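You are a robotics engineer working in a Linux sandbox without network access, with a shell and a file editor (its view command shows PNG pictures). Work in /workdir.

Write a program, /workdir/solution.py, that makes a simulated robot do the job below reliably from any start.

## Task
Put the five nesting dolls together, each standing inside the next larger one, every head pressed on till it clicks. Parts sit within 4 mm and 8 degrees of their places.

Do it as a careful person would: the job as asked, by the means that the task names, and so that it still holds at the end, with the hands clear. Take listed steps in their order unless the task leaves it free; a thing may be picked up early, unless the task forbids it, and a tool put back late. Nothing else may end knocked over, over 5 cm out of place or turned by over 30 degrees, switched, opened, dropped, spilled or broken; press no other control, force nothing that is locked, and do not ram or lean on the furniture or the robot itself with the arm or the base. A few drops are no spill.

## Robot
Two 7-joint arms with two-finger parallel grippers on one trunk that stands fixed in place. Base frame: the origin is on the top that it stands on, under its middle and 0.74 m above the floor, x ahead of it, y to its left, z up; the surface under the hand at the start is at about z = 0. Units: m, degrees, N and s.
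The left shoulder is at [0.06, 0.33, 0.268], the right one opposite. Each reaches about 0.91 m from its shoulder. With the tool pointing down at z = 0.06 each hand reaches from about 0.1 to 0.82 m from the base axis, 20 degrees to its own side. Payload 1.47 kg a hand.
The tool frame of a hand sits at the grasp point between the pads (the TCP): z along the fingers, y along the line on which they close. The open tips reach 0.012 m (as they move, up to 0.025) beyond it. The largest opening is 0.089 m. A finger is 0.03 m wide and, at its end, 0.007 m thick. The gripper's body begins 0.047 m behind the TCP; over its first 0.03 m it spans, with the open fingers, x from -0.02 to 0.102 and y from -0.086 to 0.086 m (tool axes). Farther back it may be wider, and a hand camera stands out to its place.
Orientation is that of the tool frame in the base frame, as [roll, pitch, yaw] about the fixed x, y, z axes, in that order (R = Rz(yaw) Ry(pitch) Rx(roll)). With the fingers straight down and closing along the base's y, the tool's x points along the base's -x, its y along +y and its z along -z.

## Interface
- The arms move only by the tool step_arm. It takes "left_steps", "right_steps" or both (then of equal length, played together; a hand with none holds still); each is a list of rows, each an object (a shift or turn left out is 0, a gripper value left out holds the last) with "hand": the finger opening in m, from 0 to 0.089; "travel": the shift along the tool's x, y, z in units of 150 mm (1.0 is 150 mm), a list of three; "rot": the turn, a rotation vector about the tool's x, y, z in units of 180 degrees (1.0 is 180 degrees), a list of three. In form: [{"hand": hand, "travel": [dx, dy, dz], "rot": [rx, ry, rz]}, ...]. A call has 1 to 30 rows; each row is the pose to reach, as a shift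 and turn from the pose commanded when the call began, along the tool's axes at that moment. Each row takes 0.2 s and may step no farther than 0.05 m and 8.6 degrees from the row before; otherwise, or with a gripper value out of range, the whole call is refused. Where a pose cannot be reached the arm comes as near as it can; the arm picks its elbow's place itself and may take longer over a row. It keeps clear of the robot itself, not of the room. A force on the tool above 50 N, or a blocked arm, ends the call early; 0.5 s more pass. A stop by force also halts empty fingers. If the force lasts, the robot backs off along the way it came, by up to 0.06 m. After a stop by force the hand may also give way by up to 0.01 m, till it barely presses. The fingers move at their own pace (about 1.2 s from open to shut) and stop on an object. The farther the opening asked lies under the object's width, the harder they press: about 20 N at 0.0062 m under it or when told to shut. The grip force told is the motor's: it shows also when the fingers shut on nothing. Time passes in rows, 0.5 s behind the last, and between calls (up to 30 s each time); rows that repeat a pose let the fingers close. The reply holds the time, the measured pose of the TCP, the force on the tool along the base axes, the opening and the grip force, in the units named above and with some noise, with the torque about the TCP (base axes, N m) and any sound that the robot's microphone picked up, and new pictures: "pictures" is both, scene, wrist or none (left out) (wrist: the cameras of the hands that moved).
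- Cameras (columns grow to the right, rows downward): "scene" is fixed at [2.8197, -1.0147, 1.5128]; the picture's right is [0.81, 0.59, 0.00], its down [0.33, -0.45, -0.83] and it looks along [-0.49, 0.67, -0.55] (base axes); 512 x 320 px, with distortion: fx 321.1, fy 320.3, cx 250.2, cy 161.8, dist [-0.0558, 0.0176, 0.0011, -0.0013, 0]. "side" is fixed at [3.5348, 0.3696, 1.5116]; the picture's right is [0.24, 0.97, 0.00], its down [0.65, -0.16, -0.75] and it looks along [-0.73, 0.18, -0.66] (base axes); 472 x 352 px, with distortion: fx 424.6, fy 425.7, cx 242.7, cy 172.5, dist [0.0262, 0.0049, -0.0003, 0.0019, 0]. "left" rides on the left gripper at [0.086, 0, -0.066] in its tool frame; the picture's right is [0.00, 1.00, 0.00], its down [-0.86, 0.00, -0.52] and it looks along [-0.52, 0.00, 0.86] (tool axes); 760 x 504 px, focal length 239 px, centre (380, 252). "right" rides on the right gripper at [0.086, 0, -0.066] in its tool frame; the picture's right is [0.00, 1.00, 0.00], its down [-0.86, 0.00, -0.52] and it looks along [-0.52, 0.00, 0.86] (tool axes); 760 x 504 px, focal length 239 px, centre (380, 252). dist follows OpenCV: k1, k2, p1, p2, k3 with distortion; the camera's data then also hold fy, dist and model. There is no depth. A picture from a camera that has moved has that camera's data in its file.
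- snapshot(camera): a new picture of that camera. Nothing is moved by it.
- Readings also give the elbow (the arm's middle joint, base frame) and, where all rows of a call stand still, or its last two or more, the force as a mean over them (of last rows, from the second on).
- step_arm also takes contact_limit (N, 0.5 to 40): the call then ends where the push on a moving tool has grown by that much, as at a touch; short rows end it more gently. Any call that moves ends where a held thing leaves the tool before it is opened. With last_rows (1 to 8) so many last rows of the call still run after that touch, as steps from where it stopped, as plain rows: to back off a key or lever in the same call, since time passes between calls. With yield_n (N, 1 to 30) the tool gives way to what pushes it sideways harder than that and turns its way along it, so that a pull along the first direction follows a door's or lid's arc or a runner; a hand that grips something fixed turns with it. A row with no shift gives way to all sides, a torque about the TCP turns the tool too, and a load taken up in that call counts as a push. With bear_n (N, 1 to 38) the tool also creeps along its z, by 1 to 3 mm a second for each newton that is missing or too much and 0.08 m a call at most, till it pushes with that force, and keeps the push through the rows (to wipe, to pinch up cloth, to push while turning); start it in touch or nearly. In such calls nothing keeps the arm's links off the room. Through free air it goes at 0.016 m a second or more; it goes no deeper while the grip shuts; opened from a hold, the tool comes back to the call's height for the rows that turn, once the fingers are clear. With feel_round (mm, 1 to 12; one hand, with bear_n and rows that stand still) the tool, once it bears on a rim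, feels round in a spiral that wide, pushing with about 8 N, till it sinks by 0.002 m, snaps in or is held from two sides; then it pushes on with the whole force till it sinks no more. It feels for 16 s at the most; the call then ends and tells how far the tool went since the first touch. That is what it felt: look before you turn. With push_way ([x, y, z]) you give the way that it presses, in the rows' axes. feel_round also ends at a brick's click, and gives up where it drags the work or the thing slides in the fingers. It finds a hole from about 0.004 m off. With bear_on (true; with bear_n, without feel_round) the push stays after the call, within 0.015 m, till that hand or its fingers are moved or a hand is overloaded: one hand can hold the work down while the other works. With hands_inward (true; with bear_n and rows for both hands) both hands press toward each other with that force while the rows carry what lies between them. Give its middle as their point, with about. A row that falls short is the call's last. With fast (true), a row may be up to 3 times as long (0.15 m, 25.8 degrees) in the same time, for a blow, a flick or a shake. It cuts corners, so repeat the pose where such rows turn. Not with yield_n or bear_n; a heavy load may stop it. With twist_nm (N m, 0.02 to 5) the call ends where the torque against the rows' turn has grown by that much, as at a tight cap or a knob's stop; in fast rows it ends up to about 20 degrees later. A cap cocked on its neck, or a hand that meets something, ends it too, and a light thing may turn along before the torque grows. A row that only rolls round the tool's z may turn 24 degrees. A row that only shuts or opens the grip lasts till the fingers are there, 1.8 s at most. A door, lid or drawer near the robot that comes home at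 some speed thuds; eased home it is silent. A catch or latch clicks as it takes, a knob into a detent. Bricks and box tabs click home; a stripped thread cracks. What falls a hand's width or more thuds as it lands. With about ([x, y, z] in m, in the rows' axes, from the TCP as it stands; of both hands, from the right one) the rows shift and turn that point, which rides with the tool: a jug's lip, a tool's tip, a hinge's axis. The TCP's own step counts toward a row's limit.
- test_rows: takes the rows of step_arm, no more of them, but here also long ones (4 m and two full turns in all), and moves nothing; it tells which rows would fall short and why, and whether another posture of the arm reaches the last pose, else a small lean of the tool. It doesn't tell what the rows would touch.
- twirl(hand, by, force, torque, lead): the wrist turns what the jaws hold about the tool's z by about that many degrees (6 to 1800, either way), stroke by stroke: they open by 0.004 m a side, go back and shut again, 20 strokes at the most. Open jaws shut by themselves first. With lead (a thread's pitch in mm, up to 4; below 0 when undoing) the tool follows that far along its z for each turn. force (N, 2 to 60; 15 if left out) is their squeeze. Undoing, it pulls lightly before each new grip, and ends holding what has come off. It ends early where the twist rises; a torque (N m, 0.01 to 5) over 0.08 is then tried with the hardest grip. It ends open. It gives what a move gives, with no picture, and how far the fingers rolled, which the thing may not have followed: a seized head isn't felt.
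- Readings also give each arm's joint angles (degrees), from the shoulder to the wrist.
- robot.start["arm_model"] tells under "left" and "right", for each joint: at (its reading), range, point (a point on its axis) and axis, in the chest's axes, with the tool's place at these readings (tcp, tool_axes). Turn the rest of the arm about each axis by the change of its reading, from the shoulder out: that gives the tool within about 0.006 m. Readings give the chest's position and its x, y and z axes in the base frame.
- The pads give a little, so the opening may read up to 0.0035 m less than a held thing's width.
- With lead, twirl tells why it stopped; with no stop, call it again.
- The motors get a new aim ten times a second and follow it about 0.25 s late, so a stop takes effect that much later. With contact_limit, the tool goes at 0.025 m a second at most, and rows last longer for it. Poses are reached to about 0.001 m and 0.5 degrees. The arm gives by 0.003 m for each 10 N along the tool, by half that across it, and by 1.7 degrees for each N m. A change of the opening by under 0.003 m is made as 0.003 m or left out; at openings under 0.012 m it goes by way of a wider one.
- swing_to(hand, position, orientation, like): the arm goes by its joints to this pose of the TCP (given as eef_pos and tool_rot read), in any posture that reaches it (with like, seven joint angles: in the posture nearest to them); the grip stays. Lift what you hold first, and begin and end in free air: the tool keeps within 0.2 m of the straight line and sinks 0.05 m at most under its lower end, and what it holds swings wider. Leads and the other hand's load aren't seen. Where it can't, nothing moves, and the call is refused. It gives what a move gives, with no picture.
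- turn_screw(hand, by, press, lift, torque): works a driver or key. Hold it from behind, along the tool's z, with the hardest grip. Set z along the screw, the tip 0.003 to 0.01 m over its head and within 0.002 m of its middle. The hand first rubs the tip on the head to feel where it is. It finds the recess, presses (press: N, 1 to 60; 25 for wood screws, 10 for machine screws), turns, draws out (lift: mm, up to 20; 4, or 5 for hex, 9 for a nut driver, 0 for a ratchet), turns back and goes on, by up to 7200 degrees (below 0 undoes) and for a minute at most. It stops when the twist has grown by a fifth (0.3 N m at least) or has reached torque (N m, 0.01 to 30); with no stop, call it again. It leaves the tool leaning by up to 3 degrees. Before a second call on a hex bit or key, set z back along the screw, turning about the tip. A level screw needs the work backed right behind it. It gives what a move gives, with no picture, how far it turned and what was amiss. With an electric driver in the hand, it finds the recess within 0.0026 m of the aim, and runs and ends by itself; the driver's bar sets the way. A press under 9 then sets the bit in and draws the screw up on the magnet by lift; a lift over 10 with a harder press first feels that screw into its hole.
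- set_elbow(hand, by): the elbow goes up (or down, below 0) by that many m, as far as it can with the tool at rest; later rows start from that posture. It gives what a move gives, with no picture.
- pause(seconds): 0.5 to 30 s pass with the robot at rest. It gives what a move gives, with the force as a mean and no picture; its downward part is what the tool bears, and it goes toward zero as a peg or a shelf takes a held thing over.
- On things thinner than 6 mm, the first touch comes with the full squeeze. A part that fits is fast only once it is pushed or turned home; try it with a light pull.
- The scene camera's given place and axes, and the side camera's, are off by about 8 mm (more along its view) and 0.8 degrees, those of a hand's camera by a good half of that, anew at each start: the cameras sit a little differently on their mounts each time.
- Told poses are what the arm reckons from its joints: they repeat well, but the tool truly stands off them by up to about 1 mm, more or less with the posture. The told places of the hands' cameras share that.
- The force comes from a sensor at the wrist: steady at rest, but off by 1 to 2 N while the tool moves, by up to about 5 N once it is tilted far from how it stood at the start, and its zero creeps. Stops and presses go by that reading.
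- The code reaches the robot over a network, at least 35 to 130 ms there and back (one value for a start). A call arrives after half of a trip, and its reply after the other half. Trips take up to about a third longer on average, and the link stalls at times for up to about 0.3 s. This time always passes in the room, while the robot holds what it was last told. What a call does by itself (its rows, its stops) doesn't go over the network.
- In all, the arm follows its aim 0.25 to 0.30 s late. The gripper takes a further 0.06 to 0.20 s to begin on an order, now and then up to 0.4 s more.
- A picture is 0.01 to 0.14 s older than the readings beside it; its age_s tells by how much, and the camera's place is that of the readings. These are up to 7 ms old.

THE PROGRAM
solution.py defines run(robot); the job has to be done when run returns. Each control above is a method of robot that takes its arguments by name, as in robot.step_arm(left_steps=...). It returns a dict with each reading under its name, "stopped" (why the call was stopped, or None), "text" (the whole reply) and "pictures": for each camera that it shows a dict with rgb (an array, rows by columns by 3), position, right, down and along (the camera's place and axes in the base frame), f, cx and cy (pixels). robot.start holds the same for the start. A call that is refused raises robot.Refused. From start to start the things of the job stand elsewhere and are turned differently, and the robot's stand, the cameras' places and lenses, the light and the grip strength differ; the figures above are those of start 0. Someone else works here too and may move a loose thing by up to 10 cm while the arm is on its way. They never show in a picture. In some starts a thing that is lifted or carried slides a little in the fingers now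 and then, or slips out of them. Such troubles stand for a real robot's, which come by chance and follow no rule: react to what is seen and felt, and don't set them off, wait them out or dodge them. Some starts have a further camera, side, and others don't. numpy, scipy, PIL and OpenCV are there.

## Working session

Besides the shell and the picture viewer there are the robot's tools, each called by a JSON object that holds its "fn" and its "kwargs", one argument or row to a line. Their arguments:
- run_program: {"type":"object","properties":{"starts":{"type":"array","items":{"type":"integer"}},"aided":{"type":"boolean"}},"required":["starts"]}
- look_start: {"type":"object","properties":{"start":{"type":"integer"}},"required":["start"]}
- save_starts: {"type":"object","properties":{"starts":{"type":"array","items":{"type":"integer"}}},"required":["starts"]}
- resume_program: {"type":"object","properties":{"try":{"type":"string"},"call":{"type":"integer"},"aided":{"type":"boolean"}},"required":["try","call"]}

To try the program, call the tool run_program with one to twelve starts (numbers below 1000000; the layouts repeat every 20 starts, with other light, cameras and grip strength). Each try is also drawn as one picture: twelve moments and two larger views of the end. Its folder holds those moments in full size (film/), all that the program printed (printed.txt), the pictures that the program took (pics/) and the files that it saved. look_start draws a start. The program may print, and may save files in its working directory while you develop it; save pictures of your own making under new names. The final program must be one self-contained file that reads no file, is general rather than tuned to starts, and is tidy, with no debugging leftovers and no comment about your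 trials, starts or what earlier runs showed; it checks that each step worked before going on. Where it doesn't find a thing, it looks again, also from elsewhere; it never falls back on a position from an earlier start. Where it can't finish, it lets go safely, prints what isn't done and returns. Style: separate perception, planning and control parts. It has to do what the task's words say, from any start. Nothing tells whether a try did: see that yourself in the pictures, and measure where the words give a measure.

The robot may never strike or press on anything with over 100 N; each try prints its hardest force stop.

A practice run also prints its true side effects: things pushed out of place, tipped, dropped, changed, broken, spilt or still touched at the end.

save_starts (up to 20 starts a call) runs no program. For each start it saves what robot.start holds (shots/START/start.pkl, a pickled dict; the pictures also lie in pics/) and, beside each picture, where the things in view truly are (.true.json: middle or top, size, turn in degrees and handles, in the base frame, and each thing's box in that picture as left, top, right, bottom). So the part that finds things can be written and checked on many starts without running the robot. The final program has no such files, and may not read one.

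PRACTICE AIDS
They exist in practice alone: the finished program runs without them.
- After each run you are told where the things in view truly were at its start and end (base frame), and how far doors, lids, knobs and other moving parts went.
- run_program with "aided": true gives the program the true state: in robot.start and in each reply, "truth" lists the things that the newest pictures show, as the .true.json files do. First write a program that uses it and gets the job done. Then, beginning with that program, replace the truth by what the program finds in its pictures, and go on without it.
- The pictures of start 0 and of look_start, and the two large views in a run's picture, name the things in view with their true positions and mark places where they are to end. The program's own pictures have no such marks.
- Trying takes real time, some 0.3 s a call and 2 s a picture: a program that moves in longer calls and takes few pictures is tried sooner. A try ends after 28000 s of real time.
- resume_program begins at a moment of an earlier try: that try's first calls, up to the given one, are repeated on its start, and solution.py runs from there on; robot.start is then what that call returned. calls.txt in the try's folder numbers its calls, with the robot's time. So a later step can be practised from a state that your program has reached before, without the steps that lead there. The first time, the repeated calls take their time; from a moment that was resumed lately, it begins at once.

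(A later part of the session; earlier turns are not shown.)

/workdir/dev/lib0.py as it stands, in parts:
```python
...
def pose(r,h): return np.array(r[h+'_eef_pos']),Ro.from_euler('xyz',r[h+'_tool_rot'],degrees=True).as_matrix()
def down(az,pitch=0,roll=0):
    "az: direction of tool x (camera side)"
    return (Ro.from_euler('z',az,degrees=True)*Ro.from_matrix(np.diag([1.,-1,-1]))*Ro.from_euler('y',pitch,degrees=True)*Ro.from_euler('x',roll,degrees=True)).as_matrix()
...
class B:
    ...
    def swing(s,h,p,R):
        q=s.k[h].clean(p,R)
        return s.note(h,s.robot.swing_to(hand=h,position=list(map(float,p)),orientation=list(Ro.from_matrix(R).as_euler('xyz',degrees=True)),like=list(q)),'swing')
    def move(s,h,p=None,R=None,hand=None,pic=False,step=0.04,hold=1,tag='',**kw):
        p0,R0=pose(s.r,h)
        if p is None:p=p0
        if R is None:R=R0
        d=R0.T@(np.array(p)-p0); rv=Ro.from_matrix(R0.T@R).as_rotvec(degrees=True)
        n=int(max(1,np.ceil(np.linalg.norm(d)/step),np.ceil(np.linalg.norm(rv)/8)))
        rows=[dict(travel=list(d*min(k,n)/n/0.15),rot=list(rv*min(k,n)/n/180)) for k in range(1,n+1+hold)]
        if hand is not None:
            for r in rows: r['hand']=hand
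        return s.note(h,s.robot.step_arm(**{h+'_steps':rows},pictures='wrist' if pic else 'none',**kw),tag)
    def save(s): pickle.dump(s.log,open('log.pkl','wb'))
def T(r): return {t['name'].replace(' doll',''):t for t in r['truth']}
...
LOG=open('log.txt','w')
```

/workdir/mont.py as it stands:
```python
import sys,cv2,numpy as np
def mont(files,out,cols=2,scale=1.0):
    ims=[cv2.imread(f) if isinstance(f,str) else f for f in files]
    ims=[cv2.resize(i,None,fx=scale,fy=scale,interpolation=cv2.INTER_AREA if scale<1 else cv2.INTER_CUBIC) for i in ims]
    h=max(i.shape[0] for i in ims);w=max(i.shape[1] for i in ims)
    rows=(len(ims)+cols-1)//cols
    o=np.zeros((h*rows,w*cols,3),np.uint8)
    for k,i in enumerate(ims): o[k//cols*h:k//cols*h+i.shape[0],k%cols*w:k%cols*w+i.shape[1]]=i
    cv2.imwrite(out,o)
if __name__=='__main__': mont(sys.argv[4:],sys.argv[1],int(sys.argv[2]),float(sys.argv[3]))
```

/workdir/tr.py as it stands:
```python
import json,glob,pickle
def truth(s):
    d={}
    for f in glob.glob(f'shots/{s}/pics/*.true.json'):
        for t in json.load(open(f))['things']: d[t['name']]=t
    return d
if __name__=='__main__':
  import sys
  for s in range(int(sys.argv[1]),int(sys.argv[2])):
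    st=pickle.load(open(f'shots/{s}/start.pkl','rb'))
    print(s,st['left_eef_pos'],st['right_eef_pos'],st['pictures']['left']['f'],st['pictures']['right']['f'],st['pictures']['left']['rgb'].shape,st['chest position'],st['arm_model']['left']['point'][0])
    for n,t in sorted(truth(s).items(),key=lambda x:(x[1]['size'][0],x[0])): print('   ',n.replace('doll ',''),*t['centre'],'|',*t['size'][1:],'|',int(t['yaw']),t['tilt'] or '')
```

{"fn": "run_program", "kwargs": {
  "starts": [0,7,9,14,19,15],
  "aided": true
}}

```text
start 0: the program crashed; ended at 40 s after 15 calls; force stops 0; side effects: none; picture: runs/006_start0/film.png
truly, at the start (base frame, m): red doll skirt middle [0.424, -0.115, 0.036], turned -128.0 degrees; blue doll skirt middle [0.515, -0.23, 0.029], turned 115.0 degrees; green doll skirt middle [0.17, 0.17, 0.017], turned -95.0 degrees; yellow doll skirt middle [0.466, 0.003, 0.014], turned 140.0 degrees; orange baby doll middle [0.323, 0.084, 0.022], turned 115.0 degrees; yellow doll head middle [0.363, -0.079, 0.021], turned 29.0 degrees; green doll head middle [0.55, -0.129, 0.027], turned 40.0 degrees; blue doll head middle [0.27, -0.007, 0.034], turned -84.0 degrees; red doll head middle [0.109, 0.052, 0.04], turned -61.0 degrees; brown work board middle [0.357, -0.081, 0.004], turned 135.0 degrees
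truly, at the end (base frame, m): red doll skirt middle [0.424, -0.115, 0.036], turned -128.0 degrees; blue doll skirt middle [0.515, -0.23, 0.029], turned 115.0 degrees; green doll skirt middle [0.17, 0.17, 0.017], turned -95.0 degrees; yellow doll skirt middle [0.466, 0.003, 0.014], turned 140.0 degrees; orange baby doll middle [0.323, 0.084, 0.022], turned 115.0 degrees; yellow doll head middle [0.363, -0.079, 0.021], turned 29.0 degrees; green doll head middle [0.55, -0.129, 0.027], turned 40.0 degrees; blue doll head middle [0.27, -0.007, 0.034], turned -84.0 degrees; red doll head middle [0.109, 0.052, 0.04], turned -61.0 degrees; brown work board middle [0.357, -0.081, 0.004], turned 135.0 degrees
Traceback (most recent call last):
  File "solution.py", line 83, in run
    b.swing('left',np.array([0.42,0.15,0.31])-RL@np.array([0.086,0,-0.066]),RL)
    ~~~~~~~^^^^^^^^^^^^^^^^^^^^^^^^^^^^^^^^^^^^^^^^^^^^^^^^^^^^^^^^^^^^^^^^^^^^
  File "solution.py", line 43, in swing
    return s.note(h,s.robot.swing_to(hand=h,position=list(map(float,p)),orientation=list(Ro.from_matrix(R).as_euler('xyz',degrees=True)),like=list(q)),'swing')
                    ~~~~~~~~~~~~~~~~^^^^^^^^^^^^^^^^^^^^^^^^^^^^^^^^^^^^^^^^^^^^^^^^^^^^^^^^^^^^^^^^^^^^^^^^^^^^^^^^^^^^^^^^^^^^^^^^^^^^^^^^^^^^^^^^^^
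Refused: it found no way there; nothing moved

start 7: the program ran to its end; ended at 34 s after 12 calls; force stops 0; side effects: none; picture: runs/006_start7/film.png
truly, at the start (base frame, m): red doll skirt middle [0.316, 0.049, 0.036], turned -17.0 degrees; blue doll skirt middle [0.395, -0.15, 0.029], turned 32.0 degrees; green doll skirt middle [0.202, 0.224, 0.024], turned -100.0 degrees; yellow doll skirt middle [0.261, -0.004, 0.02], turned -156.0 degrees; orange baby doll middle [0.302, 0.174, 0.009], turned 138.0 degrees; yellow doll head middle [0.439, -0.033, 0.021], turned -133.0 degrees; green doll head middle [0.339, -0.096, 0.027], turned 10.0 degrees; blue doll head middle [0.198, 0.076, 0.034], turned 67.0 degrees; red doll head middle [0.06, 0.191, 0.036], turned -126.0 degrees; brown work board middle [0.286, -0.011, 0.004], turned 135.0 degrees
truly, at the end (base frame, m): red doll skirt middle [0.316, 0.049, 0.036], turned -17.0 degrees; blue doll skirt middle [0.395, -0.15, 0.029], turned 32.0 degrees; green doll skirt middle [0.202, 0.224, 0.024], turned -100.0 degrees; yellow doll skirt middle [0.261, -0.004, 0.02], turned -156.0 degrees; orange baby doll middle [0.302, 0.174, 0.009], turned 138.0 degrees; yellow doll head middle [0.439, -0.033, 0.021], turned -133.0 degrees; green doll head middle [0.339, -0.096, 0.027], turned 10.0 degrees; blue doll head middle [0.198, 0.076, 0.034], turned 67.0 degrees; red doll head middle [0.06, 0.191, 0.036], turned -126.0 degrees; brown work board middle [0.286, -0.011, 0.004], turned 135.0 degrees

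start 9: the program ran to its end; ended at 34 s after 12 calls; force stops 0; side effects: none; picture: runs/006_start9/film.png
truly, at the start (base frame, m): red doll skirt middle [0.499, 0.036, 0.036], turned 158.0 degrees; blue doll skirt middle [0.194, -0.067, 0.029], turned 45.0 degrees; green doll skirt middle [0.677, 0.194, 0.017], turned -31.0 degrees; yellow doll skirt middle [0.379, -0.048, 0.02], turned 3.0 degrees; orange baby doll middle [0.343, -0.081, 0.022], turned 97.0 degrees; yellow doll head middle [0.407, -0.129, 0.011], turned 30.0 degrees; green doll head middle [0.203, -0.168, 0.024], turned 145.0 degrees; blue doll head middle [0.431, 0.086, 0.034], turned 62.0 degrees; red doll head middle [0.549, 0.13, 0.043], turned 145.0 degrees; brown work board middle [0.378, 0.032, 0.004], turned 45.0 degrees
truly, at the end (base frame, m): red doll skirt middle [0.499, 0.036, 0.036], turned 158.0 degrees; blue doll skirt middle [0.194, -0.067, 0.029], turned 45.0 degrees; green doll skirt middle [0.677, 0.194, 0.017], turned -31.0 degrees; yellow doll skirt middle [0.379, -0.048, 0.02], turned 3.0 degrees; orange baby doll middle [0.343, -0.081, 0.022], turned 97.0 degrees; yellow doll head middle [0.407, -0.129, 0.011], turned 30.0 degrees; green doll head middle [0.203, -0.168, 0.024], turned 145.0 degrees; blue doll head middle [0.431, 0.086, 0.034], turned 62.0 degrees; red doll head middle [0.549, 0.13, 0.043], turned 145.0 degrees; brown work board middle [0.378, 0.032, 0.004], turned 45.0 degrees

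start 14: the program ran to its end; ended at 34 s after 12 calls; force stops 0; side effects: none; picture: runs/006_start14/film.png
truly, at the start (base frame, m): red doll skirt middle [0.323, -0.056, 0.036], turned -142.0 degrees; blue doll skirt middle [0.458, -0.012, 0.027], turned 160.0 degrees; green doll skirt middle [0.283, 0.159, 0.022], turned 146.0 degrees; yellow doll skirt middle [0.487, -0.079, 0.02], turned 171.0 degrees; orange baby doll middle [0.258, -0.005, 0.022], turned 54.0 degrees; yellow doll head middle [0.596, -0.212, 0.018], turned 129.0 degrees; green doll head middle [0.534, -0.187, 0.027], turned 160.0 degrees; blue doll head middle [0.469, -0.153, 0.034], turned 38.0 degrees; red doll head middle [0.247, 0.069, 0.043], turned -33.0 degrees; brown work board middle [0.357, -0.081, 0.004], turned 135.0 degrees
truly, at the end (base frame, m): red doll skirt middle [0.323, -0.056, 0.036], turned -142.0 degrees; blue doll skirt middle [0.458, -0.012, 0.027], turned 160.0 degrees; green doll skirt middle [0.283, 0.159, 0.022], turned 146.0 degrees; yellow doll skirt middle [0.487, -0.079, 0.02], turned 171.0 degrees; orange baby doll middle [0.258, -0.005, 0.022], turned 54.0 degrees; yellow doll head middle [0.596, -0.212, 0.018], turned 129.0 degrees; green doll head middle [0.534, -0.187, 0.027], turned 160.0 degrees; blue doll head middle [0.469, -0.153, 0.034], turned 38.0 degrees; red doll head middle [0.247, 0.069, 0.043], turned -33.0 degrees; brown work board middle [0.357, -0.081, 0.004], turned 135.0 degrees

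start 19: the program ran to its end; ended at 34 s after 12 calls; force stops 0; side effects: none; picture: runs/006_start19/film.png
truly, at the start (base frame, m): red doll skirt middle [0.289, 0.096, 0.036], turned 154.0 degrees; blue doll skirt middle [0.555, -0.128, 0.029], turned -87.0 degrees; green doll skirt middle [0.071, 0.058, 0.017], turned 104.0 degrees; yellow doll skirt middle [0.525, -0.23, 0.02], turned 2.0 degrees; orange baby doll middle [0.402, -0.115, 0.022], turned -50.0 degrees; yellow doll head middle [0.58, -0.209, 0.021], turned 148.0 degrees; green doll head middle [0.298, -0.013, 0.027], turned -113.0 degrees; blue doll head middle [0.397, -0.018, 0.034], turned -73.0 degrees; red doll head middle [0.198, 0.066, 0.043], turned 130.0 degrees; brown work board middle [0.357, -0.081, 0.004], turned 135.0 degrees
truly, at the end (base frame, m): red doll skirt middle [0.289, 0.096, 0.036], turned 154.0 degrees; blue doll skirt middle [0.555, -0.128, 0.029], turned -87.0 degrees; green doll skirt middle [0.071, 0.058, 0.017], turned 104.0 degrees; yellow doll skirt middle [0.525, -0.23, 0.02], turned 2.0 degrees; orange baby doll middle [0.402, -0.115, 0.022], turned -50.0 degrees; yellow doll head middle [0.58, -0.209, 0.021], turned 148.0 degrees; green doll head middle [0.298, -0.013, 0.027], turned -113.0 degrees; blue doll head middle [0.397, -0.018, 0.034], turned -73.0 degrees; red doll head middle [0.198, 0.066, 0.043], turned 130.0 degrees; brown work board middle [0.357, -0.081, 0.004], turned 135.0 degrees

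start 15: the program ran to its end; ended at 32 s after 12 calls; force stops 0; side effects: none; picture: runs/006_start15/film.png
truly, at the start (base frame, m): red doll skirt middle [0.4, -0.091, 0.036], turned 42.0 degrees; blue doll skirt middle [0.308, -0.069, 0.029], turned 171.0 degrees; green doll skirt middle [0.484, 0.246, 0.024], turned 161.0 degrees; yellow doll skirt middle [0.17, -0.129, 0.016], turned 36.0 degrees; orange baby doll middle [0.415, 0.012, 0.022], turned -87.0 degrees; yellow doll head middle [0.417, 0.092, 0.021], turned 11.0 degrees; green doll head middle [0.318, -0.194, 0.026], turned 64.0 degrees; blue doll head middle [0.465, 0.149, 0.034], turned -92.0 degrees; red doll head middle [0.657, 0.168, 0.036], turned -104.0 degrees; brown work board middle [0.378, 0.032, 0.004], turned 45.0 degrees
truly, at the end (base frame, m): red doll skirt middle [0.4, -0.091, 0.036], turned 42.0 degrees; blue doll skirt middle [0.308, -0.069, 0.029], turned 171.0 degrees; green doll skirt middle [0.484, 0.246, 0.024], turned 161.0 degrees; yellow doll skirt middle [0.17, -0.129, 0.016], turned 36.0 degrees; orange baby doll middle [0.415, 0.012, 0.022], turned -87.0 degrees; yellow doll head middle [0.417, 0.092, 0.021], turned 11.0 degrees; green doll head middle [0.318, -0.194, 0.026], turned 64.0 degrees; blue doll head middle [0.465, 0.149, 0.034], turned -92.0 degrees; red doll head middle [0.657, 0.168, 0.036], turned -104.0 degrees; brown work board middle [0.378, 0.032, 0.004], turned 45.0 degrees
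```

```bash
cd /workdir; ls runs; tail -16 runs/006_start0/log.txt | cut -c1-130 | grep -E "grip|pole"
```

```text
002_start0
003_start0
004_start2
005_start22
006_start0
006_start14
006_start15
006_start19
006_start7
006_start9
```

```bash
cd /workdir; cat dev/lib0.py - > solution.py <<'E'
def run(robot):
    b=B(robot);h='right'
    try:
        RL=np.array([[0,0,1.],[-1,0,0],[0,-1,0]]).T
        b.swing('left',[0.42,0.3,0.3],down(-10))
        b.swing('left',[0.42,0.27,0.22],RL)
        b.swing(h,[0.42,-0.1,0.25],down(-90))
        b.move('left',np.array([0.42,0.15,0.35])-RL@np.array([0.086,0,-0.066]),RL)
        for w in (0.089,0.05,0.02):
            b.move(h,hand=w,hold=3);b.move('left',pic=True,tag='grip')
        b.move(h,R=down(0));b.move('left',pic=True,tag='grip')
        b.move('left',[0.42,0.3,0.25],RL)
        b.swing('left',[0.42,0.3,0.3],down(-10))
        b.swing('left',[0.15,0.65,0.3],down(75))
        b.move(h,[0.25,-0.05,0.2],down(0),pic=True,tag='pole')
        # how near may the hand come to the pole
        b.move(h,hand=0.055,hold=3)
        for x,y in ((0.071,0.058),(0.11,-0.011),(0.093,0.14),(0.06,0.191),(0.05,0.1),(0.085,0.0)):
          b.move(h,[x+0.1,y+0.04,0.12],down(60))
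          p0,R0=pose(b.r,h)
          for az in (-30,0,30,60,90,130):
           for pit in (0,-20):
            R=down(az,pit)
            rv=Ro.from_matrix(R0.T@R).as_rotvec(degrees=True)
            rows=[dict(travel=list(R0.T@(np.array(p)-p0)/0.15),rot=list(rv/180)) for p in (p0,np.array([x,y,0.04])-0.07*R[:,2],[x,y,0.04])]
            print(x,y,az,pit,robot.test_rows(right_steps=rows)['text'][:170],file=LOG,flush=True)
        b.move(h,[0.2,0.15,0.15],down(80))
        b.move(h,[0.07,0.15,0.15],down(70),pic=True,tag='pole')
    finally: b.save()
E
```

```text
(no output)
```

{"fn": "run_program", "kwargs": {
  "starts": [10],
  "aided": true
}}

```text
start 10: the program ran to its end; ended at 60 s after 97 calls; force stops 0; side effects: none; picture: runs/007_start10/film.png
truly, at the start (base frame, m): red doll skirt middle [0.352, 0.004, 0.036], turned 27.0 degrees; blue doll skirt middle [0.226, -0.088, 0.029], turned 106.0 degrees; green doll skirt middle [0.575, 0.245, 0.017], turned 168.0 degrees; yellow doll skirt middle [0.339, -0.136, 0.02], turned 107.0 degrees; orange baby doll middle [0.37, -0.098, 0.022], turned -63.0 degrees; yellow doll head middle [0.485, -0.028, 0.019], turned -127.0 degrees; green doll head middle [0.294, -0.057, 0.027], turned 134.0 degrees; blue doll head middle [0.429, 0.115, 0.034], turned 65.0 degrees; red doll head middle [0.667, 0.085, 0.036], turned -153.0 degrees; brown work board middle [0.378, 0.032, 0.004], turned 45.0 degrees
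truly, at the end (base frame, m): red doll skirt middle [0.352, 0.004, 0.036], turned 27.0 degrees; blue doll skirt middle [0.226, -0.088, 0.029], turned 106.0 degrees; yellow doll skirt middle [0.339, -0.136, 0.02], turned 107.0 degrees; orange baby doll middle [0.37, -0.098, 0.022], turned -63.0 degrees; yellow doll head middle [0.485, -0.028, 0.019], turned -127.0 degrees; green doll head middle [0.294, -0.057, 0.027], turned 134.0 degrees; blue doll head middle [0.429, 0.115, 0.034], turned 65.0 degrees; red doll head middle [0.667, 0.085, 0.036], turned -153.0 degrees; book middle [0.156, 0.795, 0.126], turned 48.0 degrees; book middle [0.159, 0.79, 0.102], turned 43.0 degrees; sponge middle [-0.007, 0.502, 0.076]; brown work board middle [0.378, 0.032, 0.004], turned 45.0 degrees; battery middle [-0.123, 0.547, 0.085], turned -11.0 degrees
```

```bash
cd /workdir; grep -E "grip|pole" runs/007*/log.txt | cut -c1-100; grep -E "^0\." runs/007*/log.txt | grep short | sed 's/right hand would fall short://' | cut -c1-130 | head -40;  grep -E "^0\." runs/007*/log.txt | grep -v "would fall short:" | head -2
```

```text
5 grip 17.5 [0.4193, 0.0837, 0.2639] [-126.1, -89.9, -144.0] [55, 0, -55, 144, 90, 90, -144] F [0.4,
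7 grip 20.6 [0.4193, 0.0837, 0.2639] [-126.3, -89.9, -143.7] [55, 0, -55, 144, 90, 90, -144] F [0.5,
9 grip 23.6 [0.4193, 0.0837, 0.2639] [-126.7, -89.9, -143.4] [55, 0, -55, 144, 90, 90, -144] F [0.3,
11 grip 27.9 [0.4193, 0.0837, 0.2639] [-126.1, -89.9, -143.9] [55, 0, -55, 144, 90, 90, -144] F [0.4
15 pole 38.2 [0.2494, -0.0507, 0.1996] [-180.0, -0.1, 0.2] [47, -24, 8, 145, 3, 58, 52] F [0.3, 0.4,
24 pole 59.9 [0.0693, 0.1499, 0.1502] [-179.8, -0.4, 70.1] [67, 7, 21, 122, -3, 50, 21] F [0.1, 0.2,
0.071 0.058 -30 0  row 3 (row 3: the arm would meet the robot's body; short by 0.028 m and 0.0 degrees; no clear posture reaches t
0.071 0.058 -30 -20  row 3 (row 3: the arm would meet the robot's body; short by 0.02 m and 0.0 degrees; no clear posture reaches 
0.071 0.058 90 -20  row 2, 3 (row 2: the arm would meet the other arm; short by 0.103 m and 3.0 degrees; no clear posture reaches 
0.071 0.058 130 0  row 3 (row 3: the arm would meet the robot's body; short by 0.025 m and 0.0 degrees; no clear posture reaches t
0.071 0.058 130 -20  row 1, 2, 3 (row 1: the arm would meet the other arm; short by 0.0 m and 16.0 degrees; no clear posture reach
0.093 0.14 60 -20  row 1, 2, 3 (row 1: the arm would meet the other arm; short by 0.0 m and 3.0 degrees; no clear posture reaches 
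0.093 0.14 90 -20  row 1, 2, 3 (row 1: the arm would meet the other arm; short by 0.0 m and 19.0 degrees; no clear posture reaches
0.093 0.14 130 -20  row 1, 2, 3 (row 1: the arm would meet the other arm; short by 0.0 m and 53.0 degrees; another posture of the 
0.06 0.191 -30 0  row 1, 2, 3 (row 1: the arm would meet the other arm; short by 0.0 m and 78.0 degrees; no clear posture reaches 
0.06 0.191 0 0  row 1, 2, 3 (row 1: the arm would meet the other arm; short by 0.0 m and 48.0 degrees; no clear posture reaches th
0.06 0.191 0 -20  row 1, 2, 3 (row 1: the arm would meet the other arm; short by 0.0 m and 55.0 degrees; no clear posture reaches 
0.06 0.191 30 0  row 1, 2, 3 (row 1: the arm would meet the other arm; short by 0.0 m and 17.0 degrees; no clear posture reaches t
0.06 0.191 30 -20  row 1, 2, 3 (row 1: the arm would meet the other arm; short by 0.0 m and 32.0 degrees; no clear posture reaches
0.06 0.191 60 0  row 2, 3 (row 2: the arm would meet the other arm; short by 0.123 m and 0.0 degrees; no clear posture reaches the
0.06 0.191 60 -20  row 1, 2, 3 (row 1: the arm would meet the other arm; short by 0.0 m and 17.0 degrees; no clear posture reaches
0.06 0.191 90 0  row 2, 3 (row 2: the arm would meet the other arm; short by 0.123 m and 0.0 degrees; no clear posture reaches the
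0.06 0.191 90 -20  row 1, 2, 3 (row 1: the arm would meet the other arm; short by 0.0 m and 36.0 degrees; no clear posture reaches
0.06 0.191 130 0  row 2, 3 (row 2: the arm would meet the other arm; short by 0.123 m and 0.0 degrees; no clear posture reaches th
0.06 0.191 130 -20  row 1, 2, 3 (row 1: the arm would meet the other arm; short by 0.0 m and 73.0 degrees; no clear posture reache
0.05 0.1 60 -20  row 1, 2, 3 (row 1: the arm would meet the other arm; short by 0.0 m and 8.0 degrees; another posture of the arm 
0.05 0.1 90 -20  row 1, 2, 3 (row 1: the arm would meet the other arm; short by 0.0 m and 23.0 degrees; another posture of the arm
0.05 0.1 130 -20  row 1, 2, 3 (row 1: the arm would meet the other arm; short by 0.0 m and 53.0 degrees; another posture of the ar
0.085 0.0 30 -20  row 3 (row 3: the arm would meet the robot's body; short by 0.004 m and 0.0 degrees; no clear posture reaches th
0.085 0.0 60 0  row 3 (row 3: the arm would meet the robot's body; short by 0.032 m and 0.0 degrees; no clear posture reaches the 
0.085 0.0 60 -20  row 3 (row 3: the arm would meet the robot's body; short by 0.026 m and 0.0 degrees; no clear posture reaches th
0.085 0.0 90 0  row 3 (row 3: the arm would meet the robot's body; short by 0.042 m and 0.0 degrees; no clear posture reaches the 
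0.085 0.0 90 -20  row 3 (row 3: the arm would meet the robot's body; short by 0.034 m and 0.0 degrees; no clear posture reaches th
0.085 0.0 130 0  row 3 (row 3: the arm would meet the robot's body; short by 0.031 m and 0.0 degrees; no clear posture reaches the
0.085 0.0 130 -20  row 2, 3 (row 2: the arm would meet the robot's body; short by 0.005 m and 0.0 degrees; no clear posture reache
0.071 0.058 0 0 every row is in reach
0.071 0.058 0 -20 every row is in reach
```

```bash
cd /workdir; cat > dev/rect.py <<'E'
import sys,pickle,cv2,numpy as np
log=pickle.load(open('runs/007_start10/log.pkl','rb'))
ims=[]
def rect(p,S,W,top,bot,s=2.):
    u,v=np.meshgrid(np.arange(W[0],W[1],1/s),np.arange(top,bot,-1/s))
    X=S+np.stack([u,0*u,v],-1)/1000-p['position']
    z=X@p['along'];im=cv2.remap(p['rgb'][...,::-1],(p['cx']+p['f']*(X@p['right'])/z).astype('f'),(p['cy']+p['f']*(X@p['down'])/z).astype('f'),cv2.INTER_CUBIC)
    im=(255*(im/255.)**0.6).astype('uint8')
    for k in range(bot,top,20):
        y=int((top-k)*s); cv2.putText(im,str(k),(0,y+4),0,0.35,(0,255,255))
        for j in range(-200,200,20): cv2.circle(im,(int((j-W[0])*s),y),1,(0,0,255) if j==0 else (0,255,0),-1)
    return im
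for i in (5,7,9,11):
    r=log[i][2];ims.append(rect(r['pictures']['left'],np.array(r['right_eef_pos']),(-90,90) if i<11 else (-70,130),160,-40))
a=np.hstack(ims)
b=np.hstack([log[15][2]['pictures']['right']['rgb'][200:,130:630,::-1],log[24][2]['pictures']['right']['rgb'][200:,130:630,::-1],rect(log[24][2]['pictures']['right'],np.zeros(3),(-160,160),183,-20,1.5)[:304]])
cv2.imwrite('v/a.png',np.vstack([a,b[:,:a.shape[1]]]))
E
python3 dev/rect.py
```

```text
(no output)
```

View /workdir/v/a.png

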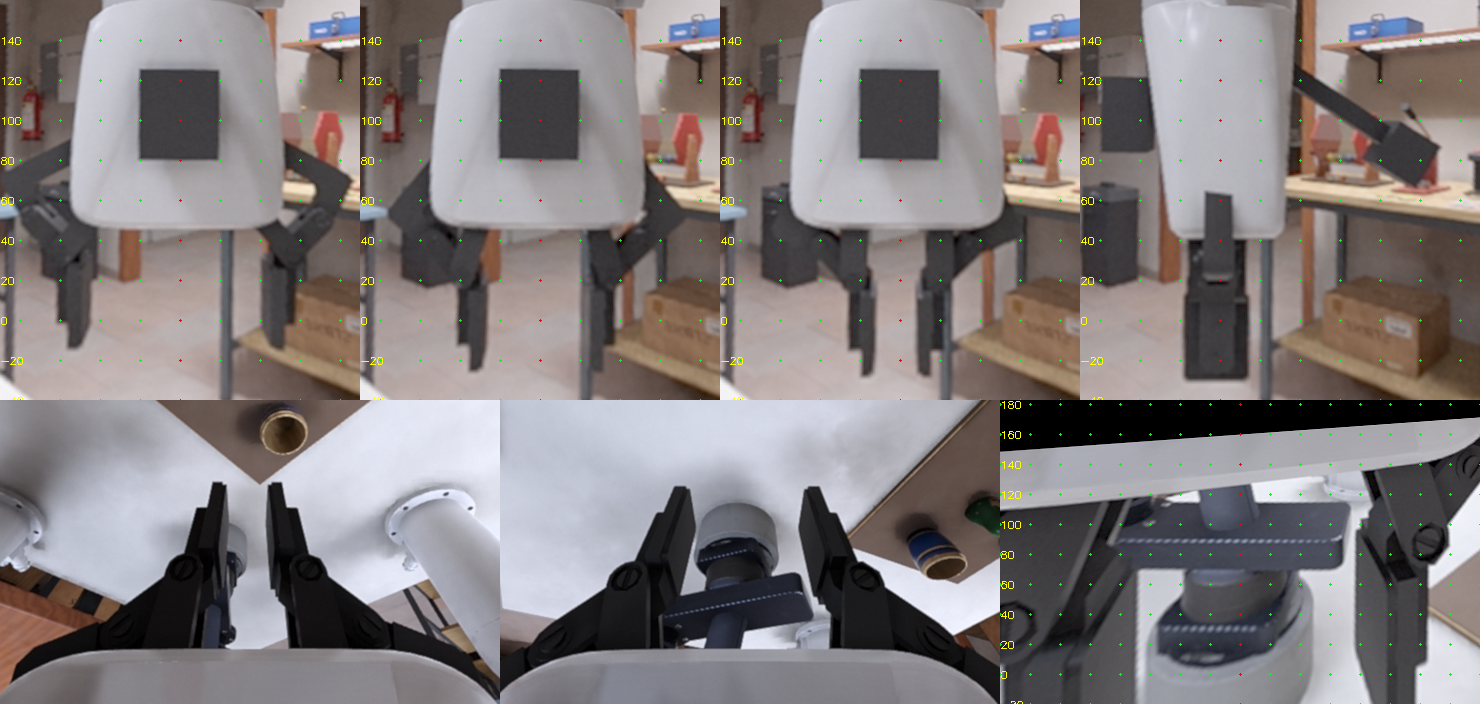

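```bash
cd /workdir; cat > dev/col.py <<'E'
import sys,pickle,cv2,numpy as np,glob,json
sys.path.insert(0,'.')
from tr import truth
def white(rgb):
    s=rgb[::4,::4].reshape(-1,3).astype(float);mx=s.max(1);mn=s.min(1)
    s=s[(mx<248)&(mn>0.6*mx)];v=s.sum(1)
    return np.median(s[v>np.percentile(v,80)],0)
def proj(p,X):
    X=X-p['position'];z=X@p['along'];return np.stack([p['cx']+p['f']*(X@p['right'])/z,p['cy']+p['f']*(X@p['down'])/z],-1),z
items=[]
for s in range(20):
    st=pickle.load(open(f'shots/{s}/start.pkl','rb'))
    for h in('left','right'): items.append((st['pictures'][h],list(truth(s).values())))
for f in glob.glob('runs/00[3-6]*/log.pkl'):
    for tag,h,r in pickle.load(open(f,'rb'))[::2]:
        if h in r['pictures']: items.append((r['pictures'][h],r['truth']))
H={};W=[]
for p,tr in items:
    w=white(p['rgb']);W.append(w);im=cv2.GaussianBlur(p['rgb'].astype('f'),(0,0),0.7)/w.astype('f')
    hsv=cv2.cvtColor(im,cv2.COLOR_RGB2HSV)
    for t in tr:
        if 'doll' not in t['name'] and 'board' not in t['name']:continue
        uv,z=proj(p,np.array(t['centre']))
        if z<0.05:continue
        m=np.zeros(im.shape[:2],'u1');cv2.circle(m,tuple(np.round(uv).astype(int)),int(min(0.1,t['size'][0]*0.5)*239/z),1,-1)
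        q=hsv[m>0]
        if len(q)<20:continue
        h=np.histogram2d(q[:,1],(q[:,0]+60)%360,bins=(100,320),range=((0,1),(0,320)))[0]
        H[t['name']]=H.get(t['name'],0)+h/len(q)
W=np.array(W);print(np.percentile(W[:,1],[0,5,50,95,100]),np.percentile(W[:,0]/W[:,2],[0,5,50,95,100]))
ims=[]
for n,h in sorted(H.items()):
    im=cv2.applyColorMap((255*np.clip(h/h.sum()*300,0,1)**0.4).astype('u1'),cv2.COLORMAP_INFERNO);im=cv2.resize(im,None,fx=2,fy=1.5,interpolation=0)
    for k in range(0,320,20):
        cv2.line(im,(k*2,0),(k*2,150),(90,90,90));cv2.putText(im,str(k-60),(k*2,148),0,0.3,(0,255,0))
    for k in (.2,.4,.6,.8):cv2.line(im,(0,int(k*150)),(640,int(k*150)),(90,90,90))
    cv2.putText(im,n,(280,15),0,0.5,(255,255,255));ims.append(im)
from mont import mont
mont(ims,'v/a.png',2)
E
python3 dev/col.py
```

```text
[145.  158.4 178.  212.6 227. ] [0.82978723 0.83713064 0.91176471 0.97533665 1.08737864]
```

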